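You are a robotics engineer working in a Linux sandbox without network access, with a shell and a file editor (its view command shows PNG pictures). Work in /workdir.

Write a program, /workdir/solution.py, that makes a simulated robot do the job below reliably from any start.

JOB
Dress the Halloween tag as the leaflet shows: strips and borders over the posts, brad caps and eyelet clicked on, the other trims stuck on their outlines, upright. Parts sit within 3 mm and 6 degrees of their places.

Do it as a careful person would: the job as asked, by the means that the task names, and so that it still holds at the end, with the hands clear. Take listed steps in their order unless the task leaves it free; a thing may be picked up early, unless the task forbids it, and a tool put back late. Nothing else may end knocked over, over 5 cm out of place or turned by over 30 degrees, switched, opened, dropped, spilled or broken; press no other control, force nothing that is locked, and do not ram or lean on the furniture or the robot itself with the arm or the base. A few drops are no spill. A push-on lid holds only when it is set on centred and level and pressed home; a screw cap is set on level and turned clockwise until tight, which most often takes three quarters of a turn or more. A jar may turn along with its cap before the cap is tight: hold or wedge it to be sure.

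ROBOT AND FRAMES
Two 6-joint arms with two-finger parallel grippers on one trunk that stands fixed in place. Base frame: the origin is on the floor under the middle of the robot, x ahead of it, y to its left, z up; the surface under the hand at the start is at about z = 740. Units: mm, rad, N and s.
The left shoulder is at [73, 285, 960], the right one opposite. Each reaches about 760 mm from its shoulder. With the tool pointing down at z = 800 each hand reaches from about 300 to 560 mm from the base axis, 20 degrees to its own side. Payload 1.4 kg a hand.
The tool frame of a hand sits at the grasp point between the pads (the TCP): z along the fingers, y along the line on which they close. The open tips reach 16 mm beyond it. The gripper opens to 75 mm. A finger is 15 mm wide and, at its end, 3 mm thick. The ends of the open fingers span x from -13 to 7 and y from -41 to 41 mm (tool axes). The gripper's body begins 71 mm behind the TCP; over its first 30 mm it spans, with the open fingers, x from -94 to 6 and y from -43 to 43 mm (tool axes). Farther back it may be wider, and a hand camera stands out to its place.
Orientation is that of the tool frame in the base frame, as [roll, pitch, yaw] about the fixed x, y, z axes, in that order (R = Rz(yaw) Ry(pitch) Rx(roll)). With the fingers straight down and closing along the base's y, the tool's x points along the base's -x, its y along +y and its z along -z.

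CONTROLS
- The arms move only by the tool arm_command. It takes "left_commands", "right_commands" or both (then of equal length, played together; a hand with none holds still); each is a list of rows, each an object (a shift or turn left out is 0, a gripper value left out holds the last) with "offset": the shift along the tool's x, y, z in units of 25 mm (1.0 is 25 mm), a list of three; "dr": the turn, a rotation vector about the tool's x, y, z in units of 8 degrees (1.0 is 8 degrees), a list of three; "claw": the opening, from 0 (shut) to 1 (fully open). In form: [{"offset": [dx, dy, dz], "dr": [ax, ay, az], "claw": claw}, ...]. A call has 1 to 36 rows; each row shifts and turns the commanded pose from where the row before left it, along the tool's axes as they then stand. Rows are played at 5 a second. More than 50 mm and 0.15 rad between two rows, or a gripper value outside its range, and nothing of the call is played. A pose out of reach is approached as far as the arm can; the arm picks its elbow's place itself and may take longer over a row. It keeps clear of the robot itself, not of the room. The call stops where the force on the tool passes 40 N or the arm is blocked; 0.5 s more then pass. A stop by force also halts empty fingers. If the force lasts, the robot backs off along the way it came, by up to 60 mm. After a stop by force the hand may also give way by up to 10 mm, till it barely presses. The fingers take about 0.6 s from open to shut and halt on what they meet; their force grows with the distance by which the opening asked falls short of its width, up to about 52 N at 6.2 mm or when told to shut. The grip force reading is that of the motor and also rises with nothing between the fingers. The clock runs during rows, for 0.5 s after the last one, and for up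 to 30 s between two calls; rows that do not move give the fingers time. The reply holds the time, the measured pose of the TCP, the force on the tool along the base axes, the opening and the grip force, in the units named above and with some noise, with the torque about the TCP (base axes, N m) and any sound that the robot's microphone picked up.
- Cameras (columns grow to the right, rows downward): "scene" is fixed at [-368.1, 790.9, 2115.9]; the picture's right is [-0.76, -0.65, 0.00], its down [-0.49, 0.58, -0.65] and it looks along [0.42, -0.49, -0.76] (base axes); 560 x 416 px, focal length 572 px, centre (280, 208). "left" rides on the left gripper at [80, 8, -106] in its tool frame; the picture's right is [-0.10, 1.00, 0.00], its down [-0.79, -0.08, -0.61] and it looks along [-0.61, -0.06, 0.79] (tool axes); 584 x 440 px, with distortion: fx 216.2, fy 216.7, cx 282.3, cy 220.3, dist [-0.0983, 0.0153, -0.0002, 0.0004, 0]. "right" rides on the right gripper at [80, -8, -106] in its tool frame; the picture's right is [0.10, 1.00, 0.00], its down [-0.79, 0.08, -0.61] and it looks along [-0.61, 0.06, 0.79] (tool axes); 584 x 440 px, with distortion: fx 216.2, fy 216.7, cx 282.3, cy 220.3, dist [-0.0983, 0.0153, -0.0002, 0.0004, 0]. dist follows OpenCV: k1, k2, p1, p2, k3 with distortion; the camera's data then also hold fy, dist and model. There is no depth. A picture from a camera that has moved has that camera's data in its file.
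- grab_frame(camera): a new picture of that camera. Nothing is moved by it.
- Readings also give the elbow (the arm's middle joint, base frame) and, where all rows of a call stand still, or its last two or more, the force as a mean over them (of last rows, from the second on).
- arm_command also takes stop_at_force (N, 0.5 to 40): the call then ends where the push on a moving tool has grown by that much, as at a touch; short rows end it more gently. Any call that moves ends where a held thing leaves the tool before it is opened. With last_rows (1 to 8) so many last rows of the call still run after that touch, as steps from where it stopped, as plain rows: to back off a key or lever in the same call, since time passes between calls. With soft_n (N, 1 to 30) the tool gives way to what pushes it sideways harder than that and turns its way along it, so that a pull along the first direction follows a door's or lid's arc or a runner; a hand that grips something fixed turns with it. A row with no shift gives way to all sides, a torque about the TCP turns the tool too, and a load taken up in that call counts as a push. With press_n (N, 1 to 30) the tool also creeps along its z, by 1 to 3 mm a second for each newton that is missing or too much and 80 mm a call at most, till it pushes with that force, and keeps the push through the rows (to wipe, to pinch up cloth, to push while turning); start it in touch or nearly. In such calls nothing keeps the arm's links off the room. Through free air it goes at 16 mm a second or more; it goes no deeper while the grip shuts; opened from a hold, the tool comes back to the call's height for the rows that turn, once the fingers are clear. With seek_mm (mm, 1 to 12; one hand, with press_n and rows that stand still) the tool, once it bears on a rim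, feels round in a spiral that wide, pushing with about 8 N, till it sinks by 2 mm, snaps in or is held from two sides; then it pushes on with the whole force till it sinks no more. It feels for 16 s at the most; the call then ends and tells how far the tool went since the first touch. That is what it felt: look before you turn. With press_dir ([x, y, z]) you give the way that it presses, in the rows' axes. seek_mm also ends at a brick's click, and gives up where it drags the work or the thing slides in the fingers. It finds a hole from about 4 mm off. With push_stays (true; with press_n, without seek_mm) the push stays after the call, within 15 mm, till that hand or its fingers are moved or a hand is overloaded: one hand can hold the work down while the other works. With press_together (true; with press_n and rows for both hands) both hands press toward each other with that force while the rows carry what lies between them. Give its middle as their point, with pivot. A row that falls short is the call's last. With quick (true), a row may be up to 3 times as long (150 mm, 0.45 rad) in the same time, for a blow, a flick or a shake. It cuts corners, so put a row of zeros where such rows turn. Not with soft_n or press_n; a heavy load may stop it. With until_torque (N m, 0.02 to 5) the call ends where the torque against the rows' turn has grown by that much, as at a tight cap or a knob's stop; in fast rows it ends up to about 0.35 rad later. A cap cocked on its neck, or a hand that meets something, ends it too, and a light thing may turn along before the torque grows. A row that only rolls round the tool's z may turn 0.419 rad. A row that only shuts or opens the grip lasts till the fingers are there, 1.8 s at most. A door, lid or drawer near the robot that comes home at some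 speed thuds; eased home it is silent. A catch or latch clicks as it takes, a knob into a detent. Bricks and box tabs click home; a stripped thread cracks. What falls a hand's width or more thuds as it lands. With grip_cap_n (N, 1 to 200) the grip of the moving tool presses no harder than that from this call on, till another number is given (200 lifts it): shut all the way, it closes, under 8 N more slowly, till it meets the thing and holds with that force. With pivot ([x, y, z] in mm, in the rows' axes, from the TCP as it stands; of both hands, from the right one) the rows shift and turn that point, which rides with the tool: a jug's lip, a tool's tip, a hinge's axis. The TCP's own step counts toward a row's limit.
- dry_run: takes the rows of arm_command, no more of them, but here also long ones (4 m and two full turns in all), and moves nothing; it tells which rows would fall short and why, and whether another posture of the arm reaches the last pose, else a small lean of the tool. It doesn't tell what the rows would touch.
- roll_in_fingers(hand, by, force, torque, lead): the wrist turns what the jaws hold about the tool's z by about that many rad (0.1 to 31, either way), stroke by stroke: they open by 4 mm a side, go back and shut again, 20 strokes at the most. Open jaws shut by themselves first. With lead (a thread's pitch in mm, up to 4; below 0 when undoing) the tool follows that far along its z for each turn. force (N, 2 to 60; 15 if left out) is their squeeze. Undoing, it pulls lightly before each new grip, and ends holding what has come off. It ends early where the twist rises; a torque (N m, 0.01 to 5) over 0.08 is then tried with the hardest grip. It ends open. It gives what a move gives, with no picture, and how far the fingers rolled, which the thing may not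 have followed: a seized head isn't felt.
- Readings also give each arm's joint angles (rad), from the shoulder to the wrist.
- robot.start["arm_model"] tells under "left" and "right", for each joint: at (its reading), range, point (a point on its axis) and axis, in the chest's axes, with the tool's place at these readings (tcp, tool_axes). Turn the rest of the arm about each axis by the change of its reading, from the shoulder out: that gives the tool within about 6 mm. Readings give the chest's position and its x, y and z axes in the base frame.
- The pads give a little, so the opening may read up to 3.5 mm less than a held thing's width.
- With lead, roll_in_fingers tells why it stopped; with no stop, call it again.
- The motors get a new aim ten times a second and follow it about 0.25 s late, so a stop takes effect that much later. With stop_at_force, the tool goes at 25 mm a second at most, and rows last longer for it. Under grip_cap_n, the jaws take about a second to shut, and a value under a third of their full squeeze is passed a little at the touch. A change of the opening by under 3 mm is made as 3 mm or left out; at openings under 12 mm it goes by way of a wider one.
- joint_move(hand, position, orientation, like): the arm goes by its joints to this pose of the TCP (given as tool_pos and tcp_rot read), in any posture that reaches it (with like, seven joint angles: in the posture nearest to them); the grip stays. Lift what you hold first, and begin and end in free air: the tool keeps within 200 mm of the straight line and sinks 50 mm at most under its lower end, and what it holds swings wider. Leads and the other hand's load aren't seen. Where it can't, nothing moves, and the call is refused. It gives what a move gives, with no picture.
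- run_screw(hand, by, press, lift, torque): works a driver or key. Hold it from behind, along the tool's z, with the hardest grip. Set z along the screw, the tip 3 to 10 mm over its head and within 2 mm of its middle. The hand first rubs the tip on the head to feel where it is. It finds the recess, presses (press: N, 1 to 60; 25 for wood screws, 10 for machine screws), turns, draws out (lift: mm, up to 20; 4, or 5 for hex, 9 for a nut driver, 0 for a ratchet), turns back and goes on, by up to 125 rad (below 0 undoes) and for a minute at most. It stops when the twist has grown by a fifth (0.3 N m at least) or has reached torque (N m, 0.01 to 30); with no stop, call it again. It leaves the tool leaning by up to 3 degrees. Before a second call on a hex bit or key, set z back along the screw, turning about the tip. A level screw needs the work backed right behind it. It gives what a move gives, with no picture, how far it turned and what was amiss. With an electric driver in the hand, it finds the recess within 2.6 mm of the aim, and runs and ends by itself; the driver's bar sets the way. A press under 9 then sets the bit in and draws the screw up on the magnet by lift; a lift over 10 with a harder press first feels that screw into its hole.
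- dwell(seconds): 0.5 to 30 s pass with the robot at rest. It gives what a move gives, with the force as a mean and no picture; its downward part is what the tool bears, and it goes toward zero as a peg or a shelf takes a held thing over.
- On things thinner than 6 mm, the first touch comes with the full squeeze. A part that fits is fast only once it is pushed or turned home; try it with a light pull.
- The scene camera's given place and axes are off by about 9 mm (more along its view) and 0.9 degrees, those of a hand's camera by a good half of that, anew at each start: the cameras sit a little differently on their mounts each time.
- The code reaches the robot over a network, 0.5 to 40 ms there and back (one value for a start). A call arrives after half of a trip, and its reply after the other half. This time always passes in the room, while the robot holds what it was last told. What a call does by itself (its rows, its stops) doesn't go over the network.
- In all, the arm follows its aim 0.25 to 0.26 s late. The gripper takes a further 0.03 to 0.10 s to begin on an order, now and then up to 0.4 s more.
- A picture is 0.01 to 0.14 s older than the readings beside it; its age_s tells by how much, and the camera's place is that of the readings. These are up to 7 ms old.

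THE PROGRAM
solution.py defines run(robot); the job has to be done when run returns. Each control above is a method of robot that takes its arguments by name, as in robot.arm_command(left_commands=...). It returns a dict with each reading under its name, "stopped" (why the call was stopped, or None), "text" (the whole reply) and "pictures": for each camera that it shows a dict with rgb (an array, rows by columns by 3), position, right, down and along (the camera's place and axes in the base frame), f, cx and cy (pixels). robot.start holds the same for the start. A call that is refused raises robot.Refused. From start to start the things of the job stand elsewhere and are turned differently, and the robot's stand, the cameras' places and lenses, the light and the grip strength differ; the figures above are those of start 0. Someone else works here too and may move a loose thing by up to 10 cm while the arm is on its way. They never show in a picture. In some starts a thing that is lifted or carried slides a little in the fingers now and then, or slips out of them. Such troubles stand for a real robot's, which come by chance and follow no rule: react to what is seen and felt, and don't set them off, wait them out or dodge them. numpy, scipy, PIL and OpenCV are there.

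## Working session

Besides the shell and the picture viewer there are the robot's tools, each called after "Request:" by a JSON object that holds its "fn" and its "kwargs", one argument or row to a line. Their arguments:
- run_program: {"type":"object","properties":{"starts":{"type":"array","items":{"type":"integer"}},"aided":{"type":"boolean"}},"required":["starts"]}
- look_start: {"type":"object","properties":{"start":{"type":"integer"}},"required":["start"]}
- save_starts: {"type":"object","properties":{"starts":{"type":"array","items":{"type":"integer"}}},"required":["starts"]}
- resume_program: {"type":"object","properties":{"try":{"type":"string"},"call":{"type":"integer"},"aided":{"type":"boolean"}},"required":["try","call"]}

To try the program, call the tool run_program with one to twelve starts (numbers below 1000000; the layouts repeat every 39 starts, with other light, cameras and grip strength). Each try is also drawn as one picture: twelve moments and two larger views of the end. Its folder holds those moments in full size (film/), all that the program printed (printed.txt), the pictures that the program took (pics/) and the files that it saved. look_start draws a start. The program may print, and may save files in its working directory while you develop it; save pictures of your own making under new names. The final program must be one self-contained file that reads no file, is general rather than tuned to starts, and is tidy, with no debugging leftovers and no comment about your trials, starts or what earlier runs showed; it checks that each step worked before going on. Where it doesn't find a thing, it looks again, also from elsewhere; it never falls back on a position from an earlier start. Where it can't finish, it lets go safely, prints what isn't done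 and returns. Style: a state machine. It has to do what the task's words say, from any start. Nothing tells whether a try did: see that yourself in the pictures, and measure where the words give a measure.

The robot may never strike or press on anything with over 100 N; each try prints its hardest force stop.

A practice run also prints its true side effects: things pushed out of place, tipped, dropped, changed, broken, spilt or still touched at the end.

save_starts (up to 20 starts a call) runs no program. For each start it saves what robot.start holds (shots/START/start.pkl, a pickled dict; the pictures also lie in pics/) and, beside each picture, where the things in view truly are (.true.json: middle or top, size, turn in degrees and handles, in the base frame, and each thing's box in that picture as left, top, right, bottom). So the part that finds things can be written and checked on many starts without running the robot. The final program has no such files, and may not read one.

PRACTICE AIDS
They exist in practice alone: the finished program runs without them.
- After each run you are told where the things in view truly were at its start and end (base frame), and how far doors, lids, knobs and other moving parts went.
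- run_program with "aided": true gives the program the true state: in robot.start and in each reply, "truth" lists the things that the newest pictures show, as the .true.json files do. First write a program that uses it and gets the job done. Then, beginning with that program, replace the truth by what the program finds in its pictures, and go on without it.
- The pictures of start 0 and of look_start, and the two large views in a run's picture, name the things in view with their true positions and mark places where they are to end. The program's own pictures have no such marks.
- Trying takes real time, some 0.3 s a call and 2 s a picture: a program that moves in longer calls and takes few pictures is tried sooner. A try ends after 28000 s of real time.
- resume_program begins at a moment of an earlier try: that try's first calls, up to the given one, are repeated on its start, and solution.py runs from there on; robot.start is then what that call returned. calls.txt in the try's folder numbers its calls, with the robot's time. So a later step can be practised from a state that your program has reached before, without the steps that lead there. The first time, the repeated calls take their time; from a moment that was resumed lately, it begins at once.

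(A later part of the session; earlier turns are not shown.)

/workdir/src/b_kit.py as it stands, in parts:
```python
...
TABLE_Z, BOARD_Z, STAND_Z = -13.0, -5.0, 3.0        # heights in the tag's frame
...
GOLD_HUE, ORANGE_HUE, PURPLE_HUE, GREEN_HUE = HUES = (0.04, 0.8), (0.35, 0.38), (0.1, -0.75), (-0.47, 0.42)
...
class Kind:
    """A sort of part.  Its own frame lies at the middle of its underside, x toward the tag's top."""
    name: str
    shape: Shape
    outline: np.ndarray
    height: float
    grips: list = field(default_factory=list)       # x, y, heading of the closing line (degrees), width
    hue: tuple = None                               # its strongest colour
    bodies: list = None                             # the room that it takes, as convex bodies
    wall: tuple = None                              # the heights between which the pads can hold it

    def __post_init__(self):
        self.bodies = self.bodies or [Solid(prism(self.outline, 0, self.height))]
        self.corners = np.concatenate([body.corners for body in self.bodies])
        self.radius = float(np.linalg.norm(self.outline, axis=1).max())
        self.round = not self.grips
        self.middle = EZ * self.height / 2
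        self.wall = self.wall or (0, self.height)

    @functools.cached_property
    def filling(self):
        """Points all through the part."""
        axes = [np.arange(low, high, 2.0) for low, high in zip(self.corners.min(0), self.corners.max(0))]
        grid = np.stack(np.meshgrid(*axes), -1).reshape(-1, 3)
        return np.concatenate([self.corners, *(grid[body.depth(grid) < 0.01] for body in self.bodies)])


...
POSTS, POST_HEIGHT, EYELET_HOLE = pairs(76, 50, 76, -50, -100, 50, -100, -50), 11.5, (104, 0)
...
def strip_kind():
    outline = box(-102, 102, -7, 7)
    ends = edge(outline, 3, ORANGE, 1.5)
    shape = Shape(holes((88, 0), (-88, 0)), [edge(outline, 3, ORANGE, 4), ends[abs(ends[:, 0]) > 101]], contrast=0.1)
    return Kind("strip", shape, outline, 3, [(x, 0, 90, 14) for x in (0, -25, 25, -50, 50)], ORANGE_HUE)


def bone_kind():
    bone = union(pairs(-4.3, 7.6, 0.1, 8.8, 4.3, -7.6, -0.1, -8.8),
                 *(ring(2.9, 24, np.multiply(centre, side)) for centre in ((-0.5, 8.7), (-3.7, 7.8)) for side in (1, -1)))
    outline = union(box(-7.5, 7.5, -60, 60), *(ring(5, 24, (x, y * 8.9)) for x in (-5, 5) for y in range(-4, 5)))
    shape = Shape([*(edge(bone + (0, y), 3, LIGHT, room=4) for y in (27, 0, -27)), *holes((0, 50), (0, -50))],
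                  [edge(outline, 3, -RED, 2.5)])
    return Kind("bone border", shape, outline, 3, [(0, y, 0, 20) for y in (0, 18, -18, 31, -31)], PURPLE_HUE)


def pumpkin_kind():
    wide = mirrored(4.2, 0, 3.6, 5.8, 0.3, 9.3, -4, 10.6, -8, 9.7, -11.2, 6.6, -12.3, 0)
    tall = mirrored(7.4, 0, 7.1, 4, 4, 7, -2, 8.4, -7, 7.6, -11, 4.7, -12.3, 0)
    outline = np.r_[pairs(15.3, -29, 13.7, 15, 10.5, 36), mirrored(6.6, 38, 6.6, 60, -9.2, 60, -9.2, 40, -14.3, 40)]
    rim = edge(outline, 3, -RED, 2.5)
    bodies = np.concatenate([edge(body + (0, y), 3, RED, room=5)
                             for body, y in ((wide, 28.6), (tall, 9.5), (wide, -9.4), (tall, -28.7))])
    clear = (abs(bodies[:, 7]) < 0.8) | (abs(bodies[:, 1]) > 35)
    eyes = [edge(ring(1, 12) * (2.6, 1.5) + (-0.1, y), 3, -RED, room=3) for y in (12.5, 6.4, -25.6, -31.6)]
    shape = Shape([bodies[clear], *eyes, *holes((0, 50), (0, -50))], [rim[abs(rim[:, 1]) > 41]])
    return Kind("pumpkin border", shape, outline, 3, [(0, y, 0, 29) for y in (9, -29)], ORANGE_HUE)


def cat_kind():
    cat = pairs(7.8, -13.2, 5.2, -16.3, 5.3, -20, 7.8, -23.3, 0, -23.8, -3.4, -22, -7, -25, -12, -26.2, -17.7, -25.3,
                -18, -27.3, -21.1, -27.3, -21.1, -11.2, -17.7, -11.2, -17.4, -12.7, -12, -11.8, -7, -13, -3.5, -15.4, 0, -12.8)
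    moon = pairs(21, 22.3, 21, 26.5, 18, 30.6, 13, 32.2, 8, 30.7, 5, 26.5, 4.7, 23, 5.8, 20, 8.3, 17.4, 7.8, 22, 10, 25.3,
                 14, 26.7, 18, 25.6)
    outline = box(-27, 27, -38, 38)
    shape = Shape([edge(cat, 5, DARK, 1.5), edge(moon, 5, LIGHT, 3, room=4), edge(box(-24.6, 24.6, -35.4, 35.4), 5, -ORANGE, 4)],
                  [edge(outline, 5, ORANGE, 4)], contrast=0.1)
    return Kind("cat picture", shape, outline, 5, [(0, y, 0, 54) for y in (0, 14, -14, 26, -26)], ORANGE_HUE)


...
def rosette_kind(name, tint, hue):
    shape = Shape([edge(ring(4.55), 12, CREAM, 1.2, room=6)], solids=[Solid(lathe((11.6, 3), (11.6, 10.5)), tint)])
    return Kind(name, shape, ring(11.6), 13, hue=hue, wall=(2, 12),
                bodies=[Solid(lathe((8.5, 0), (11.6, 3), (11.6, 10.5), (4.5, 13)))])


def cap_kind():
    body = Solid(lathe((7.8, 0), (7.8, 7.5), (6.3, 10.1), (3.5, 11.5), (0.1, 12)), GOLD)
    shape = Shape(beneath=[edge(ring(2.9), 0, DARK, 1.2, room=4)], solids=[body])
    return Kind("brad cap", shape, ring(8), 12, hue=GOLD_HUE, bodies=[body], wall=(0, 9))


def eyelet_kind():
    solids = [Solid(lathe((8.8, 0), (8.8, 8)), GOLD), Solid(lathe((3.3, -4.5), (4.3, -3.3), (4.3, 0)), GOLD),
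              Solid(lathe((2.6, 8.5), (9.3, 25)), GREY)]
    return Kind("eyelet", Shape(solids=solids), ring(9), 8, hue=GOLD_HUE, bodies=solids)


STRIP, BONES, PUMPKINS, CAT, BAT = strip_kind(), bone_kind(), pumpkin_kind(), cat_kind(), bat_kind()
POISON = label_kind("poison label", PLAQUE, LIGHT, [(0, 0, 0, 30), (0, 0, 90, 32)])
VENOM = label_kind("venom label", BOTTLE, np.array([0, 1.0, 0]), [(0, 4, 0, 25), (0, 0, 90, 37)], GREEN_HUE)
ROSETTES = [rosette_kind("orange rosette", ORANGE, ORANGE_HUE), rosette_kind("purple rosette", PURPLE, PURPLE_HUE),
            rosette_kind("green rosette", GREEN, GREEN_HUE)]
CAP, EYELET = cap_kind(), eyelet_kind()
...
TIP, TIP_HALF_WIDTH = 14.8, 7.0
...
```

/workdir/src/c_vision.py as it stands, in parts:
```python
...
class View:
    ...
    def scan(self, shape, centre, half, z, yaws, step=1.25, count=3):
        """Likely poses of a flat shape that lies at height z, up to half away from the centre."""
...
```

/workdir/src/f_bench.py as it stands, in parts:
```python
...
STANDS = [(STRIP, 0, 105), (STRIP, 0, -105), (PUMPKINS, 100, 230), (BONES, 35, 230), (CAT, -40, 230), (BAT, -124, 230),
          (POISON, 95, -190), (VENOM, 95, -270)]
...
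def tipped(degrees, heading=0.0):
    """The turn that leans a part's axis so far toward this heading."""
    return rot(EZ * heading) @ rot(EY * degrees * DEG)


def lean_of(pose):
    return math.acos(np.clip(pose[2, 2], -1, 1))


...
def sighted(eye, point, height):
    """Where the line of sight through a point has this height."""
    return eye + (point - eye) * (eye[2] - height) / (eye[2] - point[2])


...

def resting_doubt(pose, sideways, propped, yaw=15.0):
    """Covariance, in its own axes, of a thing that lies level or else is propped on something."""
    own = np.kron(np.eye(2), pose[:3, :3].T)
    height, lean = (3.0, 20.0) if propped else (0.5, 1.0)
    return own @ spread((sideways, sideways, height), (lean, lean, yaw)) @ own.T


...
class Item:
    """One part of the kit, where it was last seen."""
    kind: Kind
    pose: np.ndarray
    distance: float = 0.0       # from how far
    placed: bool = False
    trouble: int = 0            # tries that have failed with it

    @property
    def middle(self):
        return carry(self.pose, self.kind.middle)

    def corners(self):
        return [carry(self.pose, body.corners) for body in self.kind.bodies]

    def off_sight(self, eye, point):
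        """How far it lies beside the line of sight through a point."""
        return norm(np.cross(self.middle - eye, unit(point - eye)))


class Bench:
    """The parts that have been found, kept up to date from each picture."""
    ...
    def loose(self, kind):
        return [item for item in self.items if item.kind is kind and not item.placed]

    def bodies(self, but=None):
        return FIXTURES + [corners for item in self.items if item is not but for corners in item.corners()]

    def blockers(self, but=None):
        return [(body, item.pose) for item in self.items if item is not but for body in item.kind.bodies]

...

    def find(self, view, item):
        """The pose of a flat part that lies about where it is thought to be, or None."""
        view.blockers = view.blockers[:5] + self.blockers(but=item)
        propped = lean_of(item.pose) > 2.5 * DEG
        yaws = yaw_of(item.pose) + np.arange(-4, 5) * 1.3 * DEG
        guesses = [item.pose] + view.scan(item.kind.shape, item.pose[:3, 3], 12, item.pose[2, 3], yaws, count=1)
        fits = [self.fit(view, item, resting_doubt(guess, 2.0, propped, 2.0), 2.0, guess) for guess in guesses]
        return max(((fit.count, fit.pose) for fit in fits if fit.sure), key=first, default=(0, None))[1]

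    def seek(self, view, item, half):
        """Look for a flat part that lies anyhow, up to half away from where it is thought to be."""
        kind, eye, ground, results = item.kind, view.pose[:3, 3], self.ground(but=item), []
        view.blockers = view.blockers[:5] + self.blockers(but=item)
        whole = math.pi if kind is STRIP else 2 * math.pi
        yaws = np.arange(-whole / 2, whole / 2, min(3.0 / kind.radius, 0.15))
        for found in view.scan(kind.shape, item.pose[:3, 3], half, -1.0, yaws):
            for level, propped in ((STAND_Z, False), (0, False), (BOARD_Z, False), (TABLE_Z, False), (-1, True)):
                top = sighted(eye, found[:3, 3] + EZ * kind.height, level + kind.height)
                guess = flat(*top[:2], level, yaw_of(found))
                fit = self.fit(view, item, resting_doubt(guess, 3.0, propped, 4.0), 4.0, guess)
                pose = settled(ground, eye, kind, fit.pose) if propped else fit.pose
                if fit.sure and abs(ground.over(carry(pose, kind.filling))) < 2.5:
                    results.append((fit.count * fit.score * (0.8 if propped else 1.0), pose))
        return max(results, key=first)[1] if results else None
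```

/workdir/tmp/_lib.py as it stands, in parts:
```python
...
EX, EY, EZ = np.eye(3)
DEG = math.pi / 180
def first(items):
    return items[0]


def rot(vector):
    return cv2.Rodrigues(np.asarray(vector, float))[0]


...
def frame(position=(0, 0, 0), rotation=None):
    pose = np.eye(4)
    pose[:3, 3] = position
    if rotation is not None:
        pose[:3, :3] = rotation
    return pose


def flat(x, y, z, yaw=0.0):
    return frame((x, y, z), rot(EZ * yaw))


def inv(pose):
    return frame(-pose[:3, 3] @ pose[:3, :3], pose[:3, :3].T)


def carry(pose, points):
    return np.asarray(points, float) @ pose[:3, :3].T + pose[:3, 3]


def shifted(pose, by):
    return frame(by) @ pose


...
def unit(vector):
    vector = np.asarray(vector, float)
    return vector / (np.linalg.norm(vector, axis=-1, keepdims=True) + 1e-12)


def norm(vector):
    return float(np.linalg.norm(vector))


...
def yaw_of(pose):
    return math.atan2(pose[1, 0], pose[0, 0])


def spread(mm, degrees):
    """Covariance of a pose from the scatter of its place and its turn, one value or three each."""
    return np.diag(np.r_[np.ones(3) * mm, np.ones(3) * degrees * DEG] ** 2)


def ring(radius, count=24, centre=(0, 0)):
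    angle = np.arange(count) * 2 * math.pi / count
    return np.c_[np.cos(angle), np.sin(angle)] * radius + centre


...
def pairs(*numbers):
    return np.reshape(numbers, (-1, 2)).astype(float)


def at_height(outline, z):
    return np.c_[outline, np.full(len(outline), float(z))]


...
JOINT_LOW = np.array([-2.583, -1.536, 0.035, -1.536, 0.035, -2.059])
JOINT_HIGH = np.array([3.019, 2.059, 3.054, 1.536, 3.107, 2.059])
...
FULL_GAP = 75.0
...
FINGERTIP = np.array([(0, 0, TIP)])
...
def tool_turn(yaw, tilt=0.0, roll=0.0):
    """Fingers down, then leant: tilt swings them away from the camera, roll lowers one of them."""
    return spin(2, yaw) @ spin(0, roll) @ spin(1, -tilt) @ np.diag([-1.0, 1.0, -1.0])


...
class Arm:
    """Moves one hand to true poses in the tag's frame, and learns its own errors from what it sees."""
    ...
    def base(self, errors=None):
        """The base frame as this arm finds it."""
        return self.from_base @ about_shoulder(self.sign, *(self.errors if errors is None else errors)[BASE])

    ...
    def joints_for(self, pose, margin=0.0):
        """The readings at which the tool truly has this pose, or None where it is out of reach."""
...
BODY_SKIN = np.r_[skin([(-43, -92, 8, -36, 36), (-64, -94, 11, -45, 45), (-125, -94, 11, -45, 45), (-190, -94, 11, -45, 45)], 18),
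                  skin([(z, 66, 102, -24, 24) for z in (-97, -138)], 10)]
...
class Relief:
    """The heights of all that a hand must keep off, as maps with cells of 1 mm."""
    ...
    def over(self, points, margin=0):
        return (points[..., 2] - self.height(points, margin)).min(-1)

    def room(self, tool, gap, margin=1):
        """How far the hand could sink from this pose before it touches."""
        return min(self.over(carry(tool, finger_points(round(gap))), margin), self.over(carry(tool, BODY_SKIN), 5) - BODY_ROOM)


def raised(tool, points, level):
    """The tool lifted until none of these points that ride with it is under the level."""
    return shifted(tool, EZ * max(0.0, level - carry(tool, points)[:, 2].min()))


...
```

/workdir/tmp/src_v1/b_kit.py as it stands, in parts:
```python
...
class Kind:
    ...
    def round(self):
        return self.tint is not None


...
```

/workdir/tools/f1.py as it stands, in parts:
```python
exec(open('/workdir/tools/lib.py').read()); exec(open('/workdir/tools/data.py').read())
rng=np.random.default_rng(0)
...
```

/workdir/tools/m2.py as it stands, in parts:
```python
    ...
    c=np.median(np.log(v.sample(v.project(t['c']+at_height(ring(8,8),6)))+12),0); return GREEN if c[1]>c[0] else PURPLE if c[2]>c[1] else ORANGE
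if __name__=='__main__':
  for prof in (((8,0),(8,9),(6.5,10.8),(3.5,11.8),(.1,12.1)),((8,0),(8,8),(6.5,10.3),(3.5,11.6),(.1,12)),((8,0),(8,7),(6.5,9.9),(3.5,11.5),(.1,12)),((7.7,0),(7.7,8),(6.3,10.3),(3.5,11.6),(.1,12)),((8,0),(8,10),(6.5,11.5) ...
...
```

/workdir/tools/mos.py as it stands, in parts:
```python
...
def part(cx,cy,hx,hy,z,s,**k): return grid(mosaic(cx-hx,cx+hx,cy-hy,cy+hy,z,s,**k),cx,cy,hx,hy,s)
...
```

```bash
cd /workdir && python3 - <<'E'
p='/workdir/src/b_kit.py'; s=open(p).read()
s=s.replace('''    wall: tuple = None                              # the heights between which the pads can hold it
''','''    wall: tuple = None                              # the heights between which the pads can hold it
    tips: float = 2.0                               # how far the fingertips stay above its underside
    squeeze: float = 15.0                           # N
    anchors: np.ndarray = None                      # the points that must meet their place: holes, stem or corners
''')
s=s.replace('''        self.wall = self.wall or (0, self.height)
''','''        self.wall = self.wall or (0, self.height)
        if self.anchors is None:
            self.anchors = np.zeros((1, 3)) if self.round else at_height(ring(self.radius * 0.7, 4), 0)
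''')
s=s.replace('''    return Kind("strip", shape, outline, 3, [(x, 0, 90, 14) for x in (0, -25, 25, -50, 50)], ORANGE_HUE)''',
'''    return Kind("strip", shape, outline, 3, [(x, 0, 90, 14) for x in (0, -25, 25)], ORANGE_HUE, tips=-0.7,
                anchors=np.array([88 * EX, -88 * EX]))''')
s=s.replace('''[(0, y, 0, 20) for y in (0, 18, -18, 31, -31)], PURPLE_HUE)''','''[(0, y, 0, 20) for y in (0, 18, -18, 31, -31)], PURPLE_HUE, tips=-1.0,
                anchors=np.array([50 * EY, -50 * EY]))''')
s=s.replace('''[(0, y, 0, 29) for y in (9, -29)], ORANGE_HUE)''','''[(0, y, 0, 29) for y in (9, -29)], ORANGE_HUE, tips=-1.0,
                anchors=np.array([50 * EY, -50 * EY]))''')
s=s.replace('''for y in (0, 14, -14, 26, -26)], ORANGE_HUE)''','''for y in (0, 14, -14, 26, -26)], ORANGE_HUE, tips=1.5)''')
s=s.replace('''hue=hue, wall=(2, 12),''','''hue=hue, wall=(3, 11), tips=3.5,''')
s=s.replace('''bodies=[body], wall=(0, 9))''','''bodies=[body], wall=(0, 9), tips=2.5, squeeze=30)''')
s=s.replace('''hue=GOLD_HUE, bodies=solids)''','''hue=GOLD_HUE, bodies=solids, tips=0.8, squeeze=25,
                anchors=np.array([-4.5 * EZ]))''')
open(p,'w').write(s)

p='/workdir/src/f_bench.py'; s=open(p).read()
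a=s.index("    def find(self"); 
s=s[:a]+'''    def seek(self, view, item, half):
        """The pose of a flat part that lies anyhow, up to half away from where it is thought to be; or None."""
        kind, eye, ground, results = item.kind, view.pose[:3, 3], self.ground(but=item), []
        view.blockers = view.blockers[:5] + self.blockers(but=item)
        step = min(3.0 / kind.radius, 0.15)
        count = int(math.pi / step / (2 if kind is STRIP else 1))
        guesses = [(item.pose, is_propped(item.pose))]
        for found in view.scan(kind.shape, item.pose[:3, 3], half, -1.0, np.arange(-count, count + 1) * step):
            for level, propped in ((STAND_Z, False), (0, False), (BOARD_Z, False), (TABLE_Z, False), (-1, True)):
                top = sighted(eye, found[:3, 3] + EZ * kind.height, level + kind.height)
                guesses.append((flat(*top[:2], level, yaw_of(found)), propped))
        for guess, propped in guesses:
            fit = self.fit(view, item, resting_doubt(guess, 3.0, propped, 4.0), 3.0, guess)
            if fit.sure and abs(ground.over(carry(fit.pose, kind.filling))) < (12 if propped else 2.5):
                results.append((fit.count * fit.score * (0.8 if propped else 1.0), fit.pose))
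        return max(results, key=first)[1] if results else None
'''
s=s.replace('''def resting_doubt(pose, sideways, propped, yaw=15.0):
    """Covariance, in its own axes, of a thing that lies level or else is propped on something."""
    own = np.kron(np.eye(2), pose[:3, :3].T)
    height, lean = (3.0, 20.0) if propped else (0.5, 1.0)
    return own @ spread((sideways, sideways, height), (lean, lean, yaw)) @ own.T
''','''def is_propped(pose):
    return 4 < (lean_of(pose) / DEG) % 90 < 86


def level_spread(pose, mm, degrees):
    """Covariance of a pose in its own axes, from its scatter along and about the tag's."""
    own = np.kron(np.eye(2), pose[:3, :3].T)
    return own @ spread(mm, degrees) @ own.T


def resting_doubt(pose, sideways, propped, yaw=15.0):
    """Covariance of a thing that lies level or else is propped on something."""
    height, lean = (3.0, 20.0) if propped else (0.5, 1.0)
    return level_spread(pose, (sideways, sideways, height), (lean, lean, yaw))
''')
s=s.replace('''    distance: float = 0.0       # from how far
    placed: bool = False
    trouble: int = 0            # tries that have failed with it
''','''    distance: float = math.inf                      # from how far
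    placed: bool = False
    failed: list = field(default_factory=list)      # the poses of the tool from which it could not be taken
''')
open(p,'w').write(s)
E
cat > src/g_plan.py <<'E'


# ---------------------------------------------------------------- planning a move

class Fix(enum.Enum):
    POSTS = "over its posts"
    CLICK = "clicked on"
    GLUE = "stuck on"
    NONE = "set aside"


@dataclass(eq=False)
class Place:
    """Where a part is to go, and how it is fixed there."""
    kind: Kind
    pose: np.ndarray
    fix: Fix
    item: Item = None
    tries: int = 0


def leaflet():
    """The places in the order of the leaflet."""
    return [Place(STRIP, flat(-12, -50, 0), Fix.POSTS), Place(STRIP, flat(-12, 50, 0), Fix.POSTS),
            Place(BONES, flat(76, 0, 3), Fix.POSTS), Place(PUMPKINS, flat(-100, 0, 3), Fix.POSTS),
            *(Place(CAP, flat(*post, 6), Fix.CLICK) for post in POSTS),
            Place(CAT, flat(33, 0, 0), Fix.GLUE), Place(BAT, flat(48.7, -10, 5), Fix.GLUE),
            Place(POISON, flat(-20, 20.5, 0), Fix.GLUE), Place(VENOM, flat(-20, -20.5, 0), Fix.GLUE),
            *(Place(kind, flat(-59, y, 0), Fix.GLUE) for kind, y in zip(ROSETTES, (28, 0, -28))),
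            Place(EYELET, flat(*EYELET_HOLE, 0), Fix.CLICK)]


@dataclass(eq=False)
class Hold:
    pose: np.ndarray        # of the part, in the tool's frame
    width: float
    cost: float = 0.0


@dataclass
class Stance:
    cost: float
    tool: np.ndarray
    gap: float              # how far the fingers may open there


@dataclass
class Plan:
    cost: float
    arm: Arm
    hold: Hold
    pick: Stance
    place: Place


TILTS = (-33, -26, -17, -8, 0, 8, 16, 22, 28, 34, 39, 44, 48)       # degrees; beyond them the hand meets the ground
PAD = pairs(7, TIP, -7, TIP, -32, -13, 7, -13)                      # a finger's inner face, in the tool's x and z
PAD_EDGES = ConvexHull(PAD).equations
PAD_SPOTS = np.stack(np.meshgrid(np.arange(-10, 9, 0.5), np.arange(4, 18, 0.2)), -1).reshape(-1, 2)
PICK_GAPS = ((14, 3, 0.0), (14, 1, 0.3), (10, 1, 0.7), (6, 1, 1.8))     # opening beyond the width, margin, cost
PUT_GAPS = ((7, 2, 0.0), (7, 1, 0.2), (4, 1, 0.7), (3, 0, 1.5))
ENGAGED = 8.0           # a part whose holes are this low on the posts may be let go
HOVER = 22.0


def tilt_cost(degrees):
    return ((degrees - 6) / 30) ** 2


def strain(q):
    """How awkward the arm stands."""
    near = np.maximum(0.25 - np.minimum(q - JOINT_LOW, JOINT_HIGH - q), 0).sum()
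    return (max(0.0, 1.05 - q[2]) / 0.28) ** 2 + 4 * near + 0.2 * abs(q[5]) + 0.3 * abs(q[4] - math.pi / 2)


def upward(tilt):
    """The vertical in the x and z of a tool that is tilted by so many degrees."""
    return -np.array([math.sin(tilt * DEG), math.cos(tilt * DEG)])


@functools.lru_cache(None)
def pad_spot(wall, tilt, *floors):
    """Where on the pads the middle of a part's wall lies best, and what the rest of the wall costs.

    The tool has this tilt against the part.  Each floor is a tilt against the ground and how far
    below the middle of the wall the fingers may then reach.
    """
    spots = PAD_SPOTS
    for against, depth in floors:
        spots = spots[(spots @ upward(against)) - (PAD @ upward(against)).min() <= depth]
    if not len(spots):
        return None, math.inf
    samples = spots[:, None] + np.linspace(-0.5, 0.5, 7)[:, None] * (wall[1] - wall[0]) * upward(tilt)
    inside = -1.5 * np.log(np.exp((samples @ PAD_EDGES[:, :2].T + PAD_EDGES[:, 2]) / 1.5).sum(-1))
    cover = (1 - np.exp(-np.maximum(inside + 1, 0) / 2.5)).mean(1)
    x, z = spots[cover.argmax()]
    return np.array([x, 0, z]), 0.5 / max(cover.max() - 0.12, 1e-3)


def slants(place):
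    """By how many degrees a part may lean when it is brought to this place."""
    if place.fix is Fix.NONE:
        return (0, 5, -5, 9, -9) + (15, -15, 22, -22) * (lean_of(place.pose) < 0.1) if place.kind.round else (0,)
    return (0, 3, -3, 6, -6) if place.fix is Fix.POSTS else (0, 7, 10, 12, 14, 16, 18) if place.kind is EYELET else (0,)


def standing(kind, lean):
    """How high the middle of its wall lies when a round part leans by so many degrees."""
    return float(((EZ * np.mean(kind.wall) - kind.corners) @ tipped(lean)[2]).max())


@functools.lru_cache(None)
def flat_holds(kind):
    middle, holds = np.mean(kind.wall), []
    rolls = (0, 4, -4, 7, -7, 10, -10, 13, -13, 16, -16) if kind.tips < 0 else (0,)
    for (x, y, heading, width), flip, tilt, roll, lift in itertools.product(kind.grips, (-90, 90), TILTS, rolls, (0, 1.7)):
        spot, cost = pad_spot(kind.wall, tilt, (tilt, middle - kind.tips - lift))
        if cost < 5 and (lift == 0 or kind.height > 5):
            turn = tool_turn((heading + flip) * DEG, tilt * DEG, roll * DEG)
            tool = frame((x, y, middle - width / 2 * abs(turn[2, 1])) - turn @ spot, turn)
            holds.append(Hold(inv(tool), width, cost + 2 * tilt_cost(tilt) + abs(roll) / 5 + math.hypot(x, y) / 25))
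    return sorted(holds, key=lambda hold: hold.cost)


@functools.lru_cache(None)
def round_holds(kind, lean, goal_lean, final, leans):
    """Holds that take a round part from one lean to another; all angles in degrees."""
    middle, holds = np.mean(kind.wall), {}
    for tilt, sign, goal_sign, slant, lift in itertools.product(TILTS, (1, -1), (1, -1), leans, (0, 2.0, 4.0)):
        against = (tilt + sign * lean + 180) % 360 - 180
        put_tilt = (against - goal_sign * goal_lean - slant + 180) % 360 - 180
        if TILTS[0] - 1 <= put_tilt <= TILTS[-1] + 1:
            depth = middle - kind.tips if final else standing(kind, goal_sign * goal_lean + slant) - 1.5
            spot, cost = pad_spot(kind.wall, against, (tilt, standing(kind, lean) - 1.5 - lift), (put_tilt, depth))
            if cost < 5:
                turn = tool_turn(0, against * DEG)
                hold = Hold(inv(frame(EZ * middle - turn @ spot, turn)), 2 * kind.radius,
                            cost + tilt_cost(tilt) + tilt_cost(put_tilt))
                holds.setdefault((against, *spot), hold)
    return sorted(holds.values(), key=lambda hold: hold.cost)


def resting(kind, x, y, lean=0, heading=0.0):
    """The place of a round part that is set aside on the board."""
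    turn = tipped(lean, heading)
    return Place(kind, frame((x, y, BOARD_Z + standing(kind, lean)) - turn @ EZ * np.mean(kind.wall), turn), Fix.NONE)


class Planner:
    """Chooses the hand, the hold and the poses that bring one part toward its place."""

    def __init__(self, arms, bench, item):
        self.arms, self.item, self.kind = arms, item, item.kind
        self.relief = Relief(bench.bodies(but=item), arms[0].base())
        self.spins = [flat(0, 0, 0, turn * DEG) for turn in range(0, 360, 15 if self.kind.round else 360)]
        self.put = functools.lru_cache(None)(self.put)

    def stance(self, arm, tools, width, gaps, room, rise=0.0):
        """The best of these tool poses, each with its cost, that is in reach and clear, if need be by rising."""
        options, best = [], None
        for cost, tool in tools:
            q = arm.joints_for(tool, 0.06) if tool[2, 2] < -0.6 and abs(tool[2, 1]) < 0.45 else None
            if q is not None:
                options.append((cost + strain(q) + self.kind.round * abs(tool[2, 1]) * 8, tool))
        for cost, tool in sorted(options, key=first):
            if best and cost > best.cost:
                break
            lack = max(0.0, room - self.relief.room(tool, width, 0))
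            if lack <= rise and arm.joints_for(shifted(tool, EZ * HOVER), 0.03) is not None:
                for extra, margin, price in gaps:
                    needed = max(lack, room - self.relief.room(tool, min(width + extra, FULL_GAP), margin))
                    if needed <= rise and (best is None or cost + price + 0.2 * needed < best.cost):
                        best = Stance(cost + price + 0.2 * needed, shifted(tool, EZ * needed), width + extra)
                    if needed <= lack:
                        break
        return best

    def pick(self, arm, hold, pose):
        def bias(tool):
            """Keep to the pose that the hand already has, and away from those that have failed."""
            def like(other):
                return math.exp(((tool[:3, :3] * other[:3, :3]).sum() - 3) / 0.12 - (norm(tool[:3, 3] - other[:3, 3]) / 70) ** 2)
            return 0.8 * (1 - like(now)) + 2.5 * sum(map(like, self.item.failed))

        now, back = arm.pose, inv(hold.pose)
        tools = (pose @ spin @ back for spin in self.spins)
        return self.stance(arm, [(bias(tool), tool) for tool in tools if abs(tool[2, 1]) < 0.45], hold.width, PICK_GAPS, 0.8)

    def put(self, arm, hold, place, room=0.6):
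        """Where the tool must stand for the part to be at its place."""
        back, tools, anchor = inv(hold.pose), [], frame(self.kind.anchors.mean(0))
        closing = unit(back[:3, 1] * (1, 1, 0))
        axis = closing if self.kind.round else np.cross(closing, EZ)
        level = flat(0, 0, 0, math.atan2(closing[0], closing[1]) * self.kind.round)
        for slant, spin in itertools.product(slants(place), self.spins):
            pose = place.pose @ spin @ level @ anchor @ frame(rotation=rot(axis * slant * DEG)) @ inv(anchor)
            if place.fix is Fix.NONE and abs((pose @ back)[2, 1]) < 0.45:
                pose[2, 3] += 0.3 - self.relief.over(carry(pose, self.kind.corners))
            tools.append((abs(slant) / 5, shifted(pose, EZ * 1.5 * (place.fix is Fix.POSTS)) @ back))
        rise = {Fix.POSTS: ENGAGED - 1.5 - place.pose[2, 3], Fix.NONE: 3.0}.get(place.fix, 0.0)
        return self.stance(arm, tools, hold.width, PUT_GAPS, room + 0.6 * (place.fix is Fix.POSTS), rise)

    def direct(self, pose, place):
        """The best single move from a pose to a place, or None."""
        kind, best = self.kind, None
        if kind.round:
            lean = round(lean_of(pose) / DEG) * (lean_of(pose) > 4 * DEG)
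            turn = tipped(lean, math.atan2(pose[1, 2], pose[0, 2]) * (0 < lean < 176))
            pose = frame(carry(pose, kind.middle) - turn @ kind.middle, turn)
            holds = round_holds(kind, lean, round(lean_of(place.pose) / DEG), place.fix is not Fix.NONE, slants(place))
        for hold, arm in itertools.product(holds if kind.round else flat_holds(kind), self.arms):
            if best and hold.cost > best.cost - 0.5:
                break
            pick = self.pick(arm, hold, pose)
            put = pick and self.put(arm, hold, place)
            cost = put and hold.cost + pick.cost + put.cost + 0.3 * arm.parked
            if put and (best is None or cost < best.cost):
                best = Plan(cost, arm, hold, pick, place)
        return best

    @functools.cached_property
    def spots(self):
        """Free spots on the board, the handiest first."""
        grid = np.stack(np.meshgrid(np.arange(-150, 130, 10), np.arange(-290, 300, 10)), -1).reshape(-1, 2)
        around = np.concatenate([ring(radius, 2 * radius) for radius in range(2, 31, 4)])
        free, spots = grid[(self.relief.height(grid[:, None] + around) == BOARD_Z).all(1)], []
        for spot in sorted(free, key=lambda spot: norm(spot) + 0.5 * norm(spot - self.item.middle[:2])):
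            if all(norm(spot - other) > 55 for other in spots):
                spots.append(spot)
        return spots[:8]

    def rests(self):
        """Places where the part may be set aside, in groups, each with where it would have to go next."""
        kind = self.kind
        if not kind.round:
            yield [(Place(kind, flat(x, y, STAND_Z), Fix.NONE), None) for owner, x, y in STANDS
                   if owner is kind and self.relief.over(at_height(kind.outline + (x, y), STAND_Z)) > -1]
            return
        if kind is not EYELET and lean_of(self.item.pose) < 125 * DEG:
            yield from ([(resting(kind, *spot), None)] for spot in self.spots)
        for spot in self.spots:
            upright = None if kind is EYELET else resting(kind, *spot)
            yield [(resting(kind, *spot, 92 if kind is EYELET else 90, heading * DEG), upright) for heading in range(0, 360, 30)]

    def by_rest(self, reach, place):
        """The best move to a rest from which the part can go on; reach gives the move to a rest."""
        @functools.lru_cache(None)
        def onward(rest, to):
            plan = self.direct(rest.pose, to)
            return plan.cost if plan else math.inf

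        found = []
        for group in self.rests():
            options = []
            for rest, then in group:
                plan = reach(rest)
                if plan:
                    options.append((plan.cost + (onward(rest, then) + onward(then, place) if then else onward(rest, place)), plan))
            found += [option for option in sorted(options, key=first)[:1] if option[0] < math.inf]
            if len(found) == 3:
                break
        return min(found, key=first, default=(0, None))[1]

    def plan(self, place):
        return self.direct(self.item.pose, place) or self.by_rest(lambda rest: self.direct(self.item.pose, rest), place)

    def aside(self, arm, hold, place):
        """Where a part that is in the hand can be set aside."""
        def reach(rest):
            put = self.put(arm, hold, rest)
            return put and Plan(put.cost, arm, hold, None, rest)

        return self.by_rest(reach, place)


def viewpoint(arms, relief, point, turn):
    """A hand and a pose from which its camera looks at a point, if it can from a side turned by so much."""
    options = []
    for arm, yaw, tilt, distance in itertools.product(arms, range(-90, 91, 30), (-10, 5, 20, 35), (200, 240)):
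        away = point - carry(arm.base(), (60, -300 * arm.sign, 0))
        rotation, mount = tool_turn(math.atan2(away[1], away[0]) + yaw * DEG, tilt * DEG), arm.mount()
        tool = frame(point - rotation @ (mount[:3, 2] * distance + mount[:3, 3]), rotation)
        tool = raised(tool, np.r_[BODY_SKIN, FINGERTIP], relief.highest + 18)
        q = arm.joints_for(tool, 0.1)
        if q is not None and relief.room(tool, FULL_GAP, 5) > 8:
            cost = strain(q) + abs(yaw - turn) / 40 + tilt / 20 + distance / 50 + 0.5 * arm.parked
            options.append((cost, arm, tool))
    return min(options, key=first, default=(0, None, None))[1:]
E
cat > tools/g1.py <<'E'
exec(open('/workdir/tools/lib.py').read()); from lay import LAY,ORG
class Rb:
    def __init__(s,n): s.start=pickle.load(open(f'/workdir/shots/{n}/start.pkl','rb'))
def setup(n):
    rb=Rb(0); arms=[Arm(rb,'right'),Arm(rb,'left')]
    for a in arms: a.from_base=inv(frame(ORG[n])); a.parked=True
    B=Bench(); B.items=[Item(k,flat(x,y,3)) for k,x,y in STANDS]; G=B.ground()
    ros=sorted([t for t in LAY[n] if 'ros' in t['name']],key=lambda t:-t['centre'][1])
    for t in LAY[n]:
        c=np.array(t['centre'])-ORG[n]; lean=t['tilt']
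        if 'ros' in t['name']:
            k=ROSETTES[[r is t for r in ros].index(True)]; st=min(((20,-170),(20,-230),(20,-290)),key=lambda s:norm(c[:2]-s)); d=c[:2]-st
            h=(0 if d[0]>0 else math.pi) if abs(d[0])>abs(d[1]) else math.pi/2*np.sign(d[1]); mid=6.5
        elif 'cap' in t['name']: k=CAP; h=math.pi; mid=6
        elif 'eye' in t['name']: k=EYELET; h=t['yaw']*DEG; mid=11
        else: continue
        R=tipped(lean,h); pose=frame(c-R@EZ*mid,R); pose[2,3]-=G.over(carry(pose,k.filling)); B.items.append(Item(k,pose))
    return arms,B
def ytr(T):
    y=T[:3,1]; roll=math.asin(y[2]); yaw=math.atan2(-y[0],y[1]); M=(spin(2,yaw)@spin(0,roll)).T@T[:3,:3]; return '%d/%d/%d'%(round(yaw/DEG),round(math.atan2(M[0,2],-M[2,2])/DEG),round(roll/DEG))
if __name__=='__main__':
  V=len(sys.argv)>2
  for n in eval(sys.argv[1]):
    arms,B=setup(n); out=[]; t0=time.time(); slow=0
    for place in leaflet():
        for k in range(4):
            t1=time.time(); plan=None
            for it in sorted(B.loose(place.kind),key=lambda i:norm(i.middle-place.pose[:3,3])):
                P=Planner(arms,B,it); plan=P.plan(place)
                if plan: break
            slow=max(slow,time.time()-t1)
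            if not plan: out.append('FAIL:'+place.kind.name); break
            put=P.put(plan.arm,plan.hold,plan.place); end=put.tool@plan.hold.pose
            txt='%s %s c%.1f %s>%s'%(place.kind.name[:4],plan.arm.side[0],plan.cost,ytr(plan.pick.tool),ytr(put.tool))
            if V: print(txt,'gaps',plan.pick.gap-plan.hold.width,put.gap-plan.hold.width,'costs %.1f %.1f %.1f'%(plan.hold.cost,plan.pick.cost,put.cost),'mid in tool',carry(plan.hold.pose,EZ*np.mean(place.kind.wall)),'end',end[:3,3],'lean %.0f'%(lean_of(end)/DEG),'t %.1f'%(time.time()-t1))
            it.pose=plan.place.pose
            if plan.place is place:
                it.placed=True
                if plan.cost>9: out.append(txt)
                break
            out.append('via(%d,%d,%d) '%(*it.pose[:2,3],lean_of(it.pose)/DEG)+txt)
    print(n,ORG[n][:2],'t %.0f/%.1f'%(time.time()-t0,slow),' | '.join(out),flush=True)
E
python3 tools/g1.py "[0,4]" v
```

```text
stri r c2.4 0/0/0>0/0/0 gaps 14 7 costs 1.0 0.9 0.2 mid in tool [ 0.   0.  12.6] end [-12.  -50.    1.9] lean 0 t 0.1
stri l c2.4 0/0/0>0/0/0 gaps 14 7 costs 1.0 0.9 0.2 mid in tool [ 0.   0.  12.6] end [-12.   50.    1.9] lean 0 t 0.0
bone l c3.2 -90/16/0>-90/16/0 gaps 14 7 costs 1.4 1.2 0.3 mid in tool [ 3.  -0.  13.4] end [76.   0.   4.5] lean 0 t 0.1
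pump l c2.8 -90/0/0>-90/0/0 gaps 14 7 costs 1.3 1.1 0.1 mid in tool [-9.  -0.  12.4] end [-100.     0.     4.5] lean 0 t 0.0
brad r c3.2 30/16/0>45/16/0 gaps 14.0 7.0 costs 1.8 0.8 0.2 mid in tool [ 4.   0.  13.6] end [76. 50.  6.] lean 0 t 0.1
brad r c2.5 30/8/0>30/8/0 gaps 14.0 7.0 costs 1.4 0.8 0.0 mid in tool [ 1.5  0.  13.6] end [ 76. -50.   6.] lean 0 t 0.1
brad r c2.4 15/0/0>60/0/0 gaps 14.0 7.0 costs 1.3 0.8 0.0 mid in tool [-0.5  0.  12.8] end [-100.   50.    6.] lean 0 t 0.1
brad r c2.4 -30/0/0>45/0/0 gaps 14.0 7.0 costs 1.3 0.8 0.0 mid in tool [-0.5  0.  12.8] end [-100.  -50.    6.] lean 0 t 0.0
cat  l c5.1 -90/0/0>-90/0/0 gaps 14 3 costs 1.5 1.0 2.2 mid in tool [ 0.   0.  13.8] end [33.  0.  0.] lean 0 t 0.1
bat l c3.4 0/8/0>0/8/0 gaps 14 7 costs 1.6 0.9 0.5 mid in tool [ 2.  0. 14.] end [ 48.7 -10.    5. ] lean 0 t 0.0
pois r c2.9 90/0/0>90/0/0 gaps 14 7 costs 1.4 1.1 0.1 mid in tool [ 0.   0.  13.4] end [-20.   20.5   0. ] lean 0 t 0.0
veno r c3.1 90/0/0>90/0/0 gaps 14 7 costs 1.6 1.1 0.2 mid in tool [ 4.  -0.  13.4] end [-20.  -20.5   0. ] lean 0 t 0.0
oran r c2.1 15/0/0>45/0/0 gaps 14.000000000000004 7.0 costs 0.9 0.8 0.0 mid in tool [-0.5  0.  11.4] end [-59.  28.   0.] lean 0 t 0.1
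purp r c2.2 -30/0/0>75/0/0 gaps 14.000000000000004 7.0 costs 0.9 0.9 0.1 mid in tool [-0.5  0.  11.4] end [-59.   0.   0.] lean 0 t 0.1
gree r c2.2 0/0/0>75/0/0 gaps 14.000000000000004 7.0 costs 0.9 0.8 0.1 mid in tool [-0.5  0.  11.4] end [-59. -28.   0.] lean 0 t 0.1
eyel r c2.2 12/0/0>150/0/0 gaps 14.0 7.0 costs 0.7 0.8 0.4 mid in tool [-3.   0.   6.4] end [-113.46  -98.      5.47] lean 92 t 4.0
eyel r c9.4 -30/-33/0>45/47/0 gaps 14.0 7.0 costs 5.5 1.1 2.5 mid in tool [ 3.5  0.  14. ] end [104.66   0.66  -0.1 ] lean 12 t 0.1
0 [390. -15.] t 5/4.0 via(-113,-98,92) eyel r c2.2 12/0/0>150/0/0 | eyel r c9.4 -30/-33/0>45/47/0
stri r c3.1 0/16/0>0/16/0 gaps 14 7 costs 1.5 0.9 0.4 mid in tool [ 4.   0.  13.4] end [-12.   -50.     1.87] lean 0 t 0.0
stri l c3.5 0/22/0>0/22/0 gaps 14 7 costs 2.0 0.9 0.2 mid in tool [ 4.5  0.  13.6] end [-12.    50.     1.75] lean 0 t 0.0
bone l c11.9 90/-17/-10>90/-17/-16 gaps 14 4 costs 5.5 1.2 4.9 mid in tool [25.15 -0.3  20.23] end [76.    0.    7.97] lean 6 t 0.6
brad l c5.8 -45/39/0>-30/39/0 gaps 14.0 7.0 costs 4.3 1.2 0.0 mid in tool [ 5.5  0.  13.6] end [76. 50.  6.] lean 0 t 0.1
brad r c4.9 15/34/0>30/34/0 gaps 14.0 7.0 costs 3.6 0.8 0.2 mid in tool [ 5.5  0.  13.4] end [ 76. -50.   6.] lean 0 t 0.1
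brad r c2.8 0/0/0>150/0/0 gaps 14.0 7.0 costs 1.3 0.8 0.4 mid in tool [-0.5  0.  12.8] end [-100.   50.    6.] lean 0 t 0.0
brad r c8.2 -15/48/0>-90/-33/0 gaps 14.0 7.0 costs 4.7 0.8 2.4 mid in tool [ 1.5  0.  12.4] end [-100.   -104.5     4.77] lean 99 t 2.4
brad r c8.3 90/-26/0>30/49/0 gaps 14.0 7.0 costs 3.5 1.4 3.0 mid in tool [ 2.   0.  12.2] end [-100.   -100.     -2.68] lean 15 t 0.5
brad r c2.4 30/0/0>30/0/0 gaps 14.0 7.0 costs 1.3 0.8 0.0 mid in tool [-0.5  0.  12.8] end [-100.  -50.    6.] lean 0 t 0.0
cat  l c13.8 -90/48/0>-90/48/0 gaps 14 3 costs 8.5 1.4 3.7 mid in tool [-2.87 -0.   24.4 ] end [33.  0.  0.] lean 0 t 0.1
bat l c7.2 0/44/0>0/44/0 gaps 14 7 costs 5.6 0.9 0.3 mid in tool [ 6.   0.  13.8] end [ 48.7 -10.    5. ] lean 0 t 0.0
pois r c6.5 0/28/0>0/28/0 gaps 14 3 costs 3.3 1.2 1.7 mid in tool [ 5.   0.  14.2] end [-20.   20.5   0. ] lean 0 t 0.0
oran r c2.6 15/16/0>45/16/0 gaps 14.000000000000004 7.0 costs 1.3 0.8 0.2 mid in tool [ 3.5  0.  12.2] end [-59.  28.   0.] lean 0 t 0.0
purp r c2.7 0/16/0>75/16/0 gaps 14.000000000000004 7.0 costs 1.3 0.8 0.2 mid in tool [ 3.5  0.  12.2] end [-59.   0.   0.] lean 0 t 0.0
gree r c2.6 0/16/0>75/16/0 gaps 14.000000000000004 7.0 costs 1.3 0.8 0.2 mid in tool [ 3.5  0.  12.2] end [-59. -28.   0.] lean 0 t 0.1
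eyel r c2.1 -33/0/0>90/0/0 gaps 14.0 7.0 costs 0.7 0.8 0.2 mid in tool [-3.   0.   6.4] end [ -50.   -146.      5.47] lean 92 t 7.0
eyel r c9.8 -90/-33/0>45/47/0 gaps 14.0 7.0 costs 5.5 1.3 2.7 mid in tool [ 3.5  0.  14. ] end [104.66   0.66  -0.1 ] lean 12 t 0.0
4 [540. -15.] t 11/7.0 bone l c11.9 90/-17/-10>90/-17/-16 | FAIL:pumpkin border | via(-100,-104,90) brad r c8.2 -15/48/0>-90/-33/0 | via(-100,-100,0) brad r c8.3 90/-26/0>30/49/0 | cat  l c13.8 -90/48/0>-90/48/0 | FAIL:venom label | via(-50,-146,92) eyel r c2.1 -33/0/0>90/0/0 | eyel r c9.8 -90/-33/0>45/47/0
```

```bash
cd /workdir && grep -n -i -E "pull|stuck|glue|tug" dev/*.py | cut -c1-260 | head; grep -l -i -E "pull|stuck|glue|tug" runs/*/printed.txt; for r in 008_start0 009_start0 010_start0 011_start0 012_start0 013_start0; do echo == $r; head -c 700 runs/$r/printed.txt; done; ls runs/027_start2 runs/027_start2/pics | head -20; ls tmp | head -50
```

```text
dev/x2.py:44:def pull(arm,top=14):
dev/x2.py:49:    print('  pull',[tuple(map(str,o)) for o in out]); return arm.pose[2,3]-z0>7
runs/016_start0/printed.txt
runs/017_start0/printed.txt
== 008_start0
1798260326.4445214 1798260508.515173 204.4
== 009_start0
acq 0.9195230998509687 617 [-7.19 -0.77  5.74 -0.02  0.02  0.02]
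left cal 0.92 616 [23.72  9.82 83.51]
left cal 0.87 594 [ 8.05  3.93 58.91]
left cal 0.86 542 [-1.05 18.4  52.25]
no ik (-20, 0, 50) -30 -20 0
left cal 0.85 540 [-1.04 18.4  52.26]
left cal 0.87 589 [-0.03  1.6  49.56]
left claw 0.86 584 [ -0.45 148.98 108.54]
left claw 0.87 595 [ -1.33 149.2  108.52]
left claw 0.87 597 [ -1.18 149.34 108.47]
left claw 0.87 593 [ -1.11 149.43 108.47]
left hover 0.70 488 [-19.     1.82  30.22]
left touch 0.68 467 [-13.66  -3.65  14.28]
left press 0.68 471 [-13.63  -3.54  14.47]
5 [0.0, 0.9, 4.0] [-0.01, 0.05, -0.02] [  0.97  27.35  13.02 -17.62   9.16  -0.66] None
left press 0.69 473 [-13.45  -3== 010_start0
== 011_start0
== 012_start0
== 013_start0
tiny
[[ 0.   0.1  0.1  0.1  0.1  0.1  0.1  0.1]
 [-0.1 -0.5 -0.5 -0.5 -0.5 -0.5 -0.5 -0.5]
 [-0.3  0.4  0.4  0.4  0.4  0.4  0.4  0.4]
 [ 0.3  0.1  0.1  0.1  0.1  0.1  0.1  0.1]
 [ 0.   0.   0.   0.   0.   0.   0.   0. ]
 [ 0.   0.1  0.1  0.1  0.1  0.1  0.1  0.1]
 [ 0.  -0.1 -0.1 -0.1 -0.1 -0.1 -0.1 -0.1]
 [-0.  -0.  -0.  -0.  -0.  -0.  -0.  -0. ]
 [ 0.1  0.1  0.1  0.1  0.1  0.1  0.1  0.1]]
0.1
[[ 0.   0.   0.  -0.2 -0.2 -1.4 -0.5 -0.6]
 [ 0.   0.   0.  -0.1 -0.2 -1.2 -1.1 -0.7]
 [ 0.   0.   0.   0.7  0.4  1.7  1.5  0.9]
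 [ 0.   0.   0.  -0.5 -0.2 -0.5 -0.4 -0.1]
 [ 0.   0.   0.  -0.  -0.  -0.4 -0.1 -0.1]
 [ 0.   0.   0.  -0.2 -0.2 -1.4 -0.4 -0.5]
 [ 0.   0.   0.  -0.  -0.   0.1 -0.1 -0. ]
 [runs/027_start2:
calls.txt
film
film.png
log.pkl
pics
printed.txt
solution.py

runs/027_start2/pics:
000_left.json
000_left.png
000_right.json
000_right.png
000_scene.json
000_scene.png
006_right.json
006_right.png
009_right.json
009_right.png
1.png
2.png
3.png
4.png
5.png
6.png
_lib.py
a.png
b.png
ba0.pkl
ba1.pkl
ba2.pkl
ba3.pkl
c.png
fing.pkl
src_v1
w.py
```

```bash
cd /workdir && sed -n 36,90p dev/x2.py | cut -c1-330; cat runs/016_start0/printed.txt | cut -c1-420 | head -40; cat runs/017_start0/printed.txt | cut -c1-420 | head -40
```

```text
        q=arm.q.copy()
        for F in (4,8,12,16,20,25,30):
            push(arm,[F,F],q)
        look(arm,'pressed cap',learn=False); push(arm,[15,5,0],q)
    else:
        d=(arm.pose[:3,:3].T@-EZ).tolist()
        arm.note(arm.robot.arm_command(**{arm.side+'_commands':[{}]*3},press_n=25,seek_mm=4,press_dir=d)); print('  seek',untwist(inv(target)@arm.pose@held)*D6,arm.reply['stopped'],sound(arm),arm.reply[arm.side+'_force']); look(arm,'pressed cap',learn=False); arm.aim=arm.q.copy()
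    finish(arm,CAP,target,16,name)
def pull(arm,top=14):
    q=arm.q.copy(); z0=arm.pose[2,3]; T,ax,pt=links(arm.sign,q); Jv=np.cross(ax,carry(T,(0,0,10))-pt); out=[]
    for F in range(2,top+1,2):
        arm.play([q+Jv@(EZ*F)/STIFFNESS]*2); out.append((F,round(arm.pose[2,3]-z0,1),arm.reply[arm.side+'_force'][2],*sound(arm)))
        if arm.pose[2,3]-z0>7: break
    print('  pull',[tuple(map(str,o)) for o in out]); return arm.pose[2,3]-z0>7
def shove(arm,d,top=12):
    q=arm.q.copy(); p0=arm.pose[:3,3]; T,ax,pt=links(arm.sign,q); Jv=np.cross(ax,carry(T,(0,0,10))-pt); out=[]
    a=arm.pose
    for k in range(1,top):
        arm.play([arm.joints_for(shifted(a,np.array(d)*k*1.5))]*2); out.append('%.1f/%.1f%s'%((arm.pose[:3,3]-p0)@d,np.dot(arm.reply[arm.side+'_force'],d),sound(arm) or ''))
        if (arm.pose[:3,3]-p0)@d>10: break
    print('  shove',out)
   steer missed [-0.43  1.14  1.01]
   claw 0 -> 29.2 25.8 None []
  pull [('2', '2.5', '-0.6'), ('4', '3.6', '0.3'), ('6', '9.7', '-0.3')]
29.2
   TRUE poison label [-11.  25.  14.] -91.0 2
  held 0.72 [ 1.22 -0.74 -0.61  0.25  0.07 -0.4 ]
  down [-0.39 -1.79 -0.35 -0.28 -0.11 -0.  ] [-0.7, 0.3, 1.2]
   push 0 [-19.9   19.96  21.46] [0.7, 0.9, 0.0] 29.2 None []
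   push 0 [-19.91  20.    21.49] [-0.7, 0.5, -0.4] 29.2 None []
  pull [('2', '0.5', '-0.8'), ('4', '5.1', '-0.6'), ('6', '9.0', '-0.6')]
  held 0.67 [ 0.31 -0.04  0.04  0.11  0.22  0.04]
   steer missed [ 0.26 -0.76 -0.04]
  down [-0.23  0.23 -1.76 -0.24  0.03  0.05] [-0.3, -0.4, 0.8]
   push 3 [-20.69  22.32  18.86] [-0.6, -1.7, 0.9] 29.2 None []
   push 0 [-20.71  21.44  19.64] [-0.7, -0.8, -0.6] 29.2 None []
  pull [('2', '2.6', '0.2'), ('4', '2.9', '-1.2'), ('6', '9.4', '-1.0')]
  held 0.64 [0.02 0.   0.08 0.12 0.19 0.04]
  down [-0.3   0.63 -0.09  0.1  -0.05  0.12] [-0.5, 0.6, 0.5]
   push 6 [-22.11  22.07  18.61] [0.2, -0.4, 5.1] 29.2 None []
   push 0 [-21.69  22.17  19.76] [1.6, 1.4, 0.2] 29.2 None []
  pull [('2', '0.4', '-0.3'), ('4', '3.5', '-0.3'), ('6', '9.8', '-1.6')]
   claw 37 -> 37.1 0.0 None []
   TRUE poison label [-15.  26.   3.] -90.0 0
-28 tip height 0.9952725990150277 tilt -28.527362692546486 [-0.6, 0.6, 2.3] [0.01, 0.01, -0.01]
-34 tip height 0.7167345754565844 tilt -34.29976630193989 [0.9, 0.9, 2.4] [-0.03, -0.04, 0.02]
-40 tip height 11.15853795929581 tilt -40.28602682627026 [-0.8, -0.5, 5.5] [0.17, -0.6, -0.07]
-46 tip height 22.836880247147803 tilt -46.89292332515187 [0.7, -1.3, 10.7] [0.38, -1.13, -0.21]
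  shove ['0.9/-0.6', '1.4/-0.7', '2.9/-1.3', '5.1/-2.6', '5.0/-2.2', '7.0/-1.4', '9.2/-1.8', '9.9/-1.7', '12.0/-1.2']
   TRUE venom label [-28. -21.   3.] -95.0 0
   claw 0 -> 21.5 19.6 None []
  pull [('2', '1.9', '0.3'), ('4', '4.6', '-0.2'), ('6', '8.1', '-0.9')]
   TRUE paper rosette [-54.  33.  14.] -44.0 1
  held 0.62 [-0.16 -0.43 -0.54 -0.11 -0.01  0.  ]
  down [ 0.16 -0.2  -0.88 -0.19  0.06 -0.08] [-1.0, -0.7, 4.6]
   push 12 [-59.94  26.7   18.94] [-0.6, -1.4, 10.5] 21.5 None []
   TRUE paper rosette [-59.  29.   7.] -45.0 0
   push 0 [-59.25  27.    20.47] [1.7, 1.0, -0.6] 21.5 None []
  pull [('2', '1.2', '-0.6'), ('4', '3.4', '-0.6'), ('6', '9.3', '-0.8')]
  held 0.54 [-0.1   0.25  0.18 -0.03  0.03  0.  ]
  down [ 0.07  0.76 -0.6   0.27 -0.18 -0.04] [0.0, -0.4, 0.1]
   push 20 [-59.73  25.41  17.14] [-0.8, 0.2, 16.3] 21.5 None []
   TRUE paper rosette [-58.  29.   6.] -45.0 0
   push 0 [-58.68  26.24  19.27] [-1.1, -0.8, -0.3] 21.5 None []
  pull [('2', '0.4', '-0.2'), ('4', '3.3', '-0.3'), ('6', '7.7', '-0.5')]
  held 0.68 [ 0.1   0.42  0.36 -0.13  0.02  0.  ]
  down [-0.22 -0.55 -1.51 -0.32  0.02 -0.06] [-0.8, -0.3, 1.0]
   push 30 [-61.58  23.43  11.84] [-1.1, -0.3, 26.5] 21.8 None []
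   TRUE paper rosette [-58.  27.   6.] -45.0 0
   push 0 [-59.51  25.13  16.23] [1.8, 0.8, -0.3] 21.8 None []
  pull [('2', '0.7', '0.2'), ('4', '3.7', '-1.0'), ('6', '6.8', '-1.3'), ('8', '13.0', '-0.3')]
   claw 31 -> 30.8 0.1 None []
   TRUE paper rosette [-54.  32.   7.] -45.0 3
```

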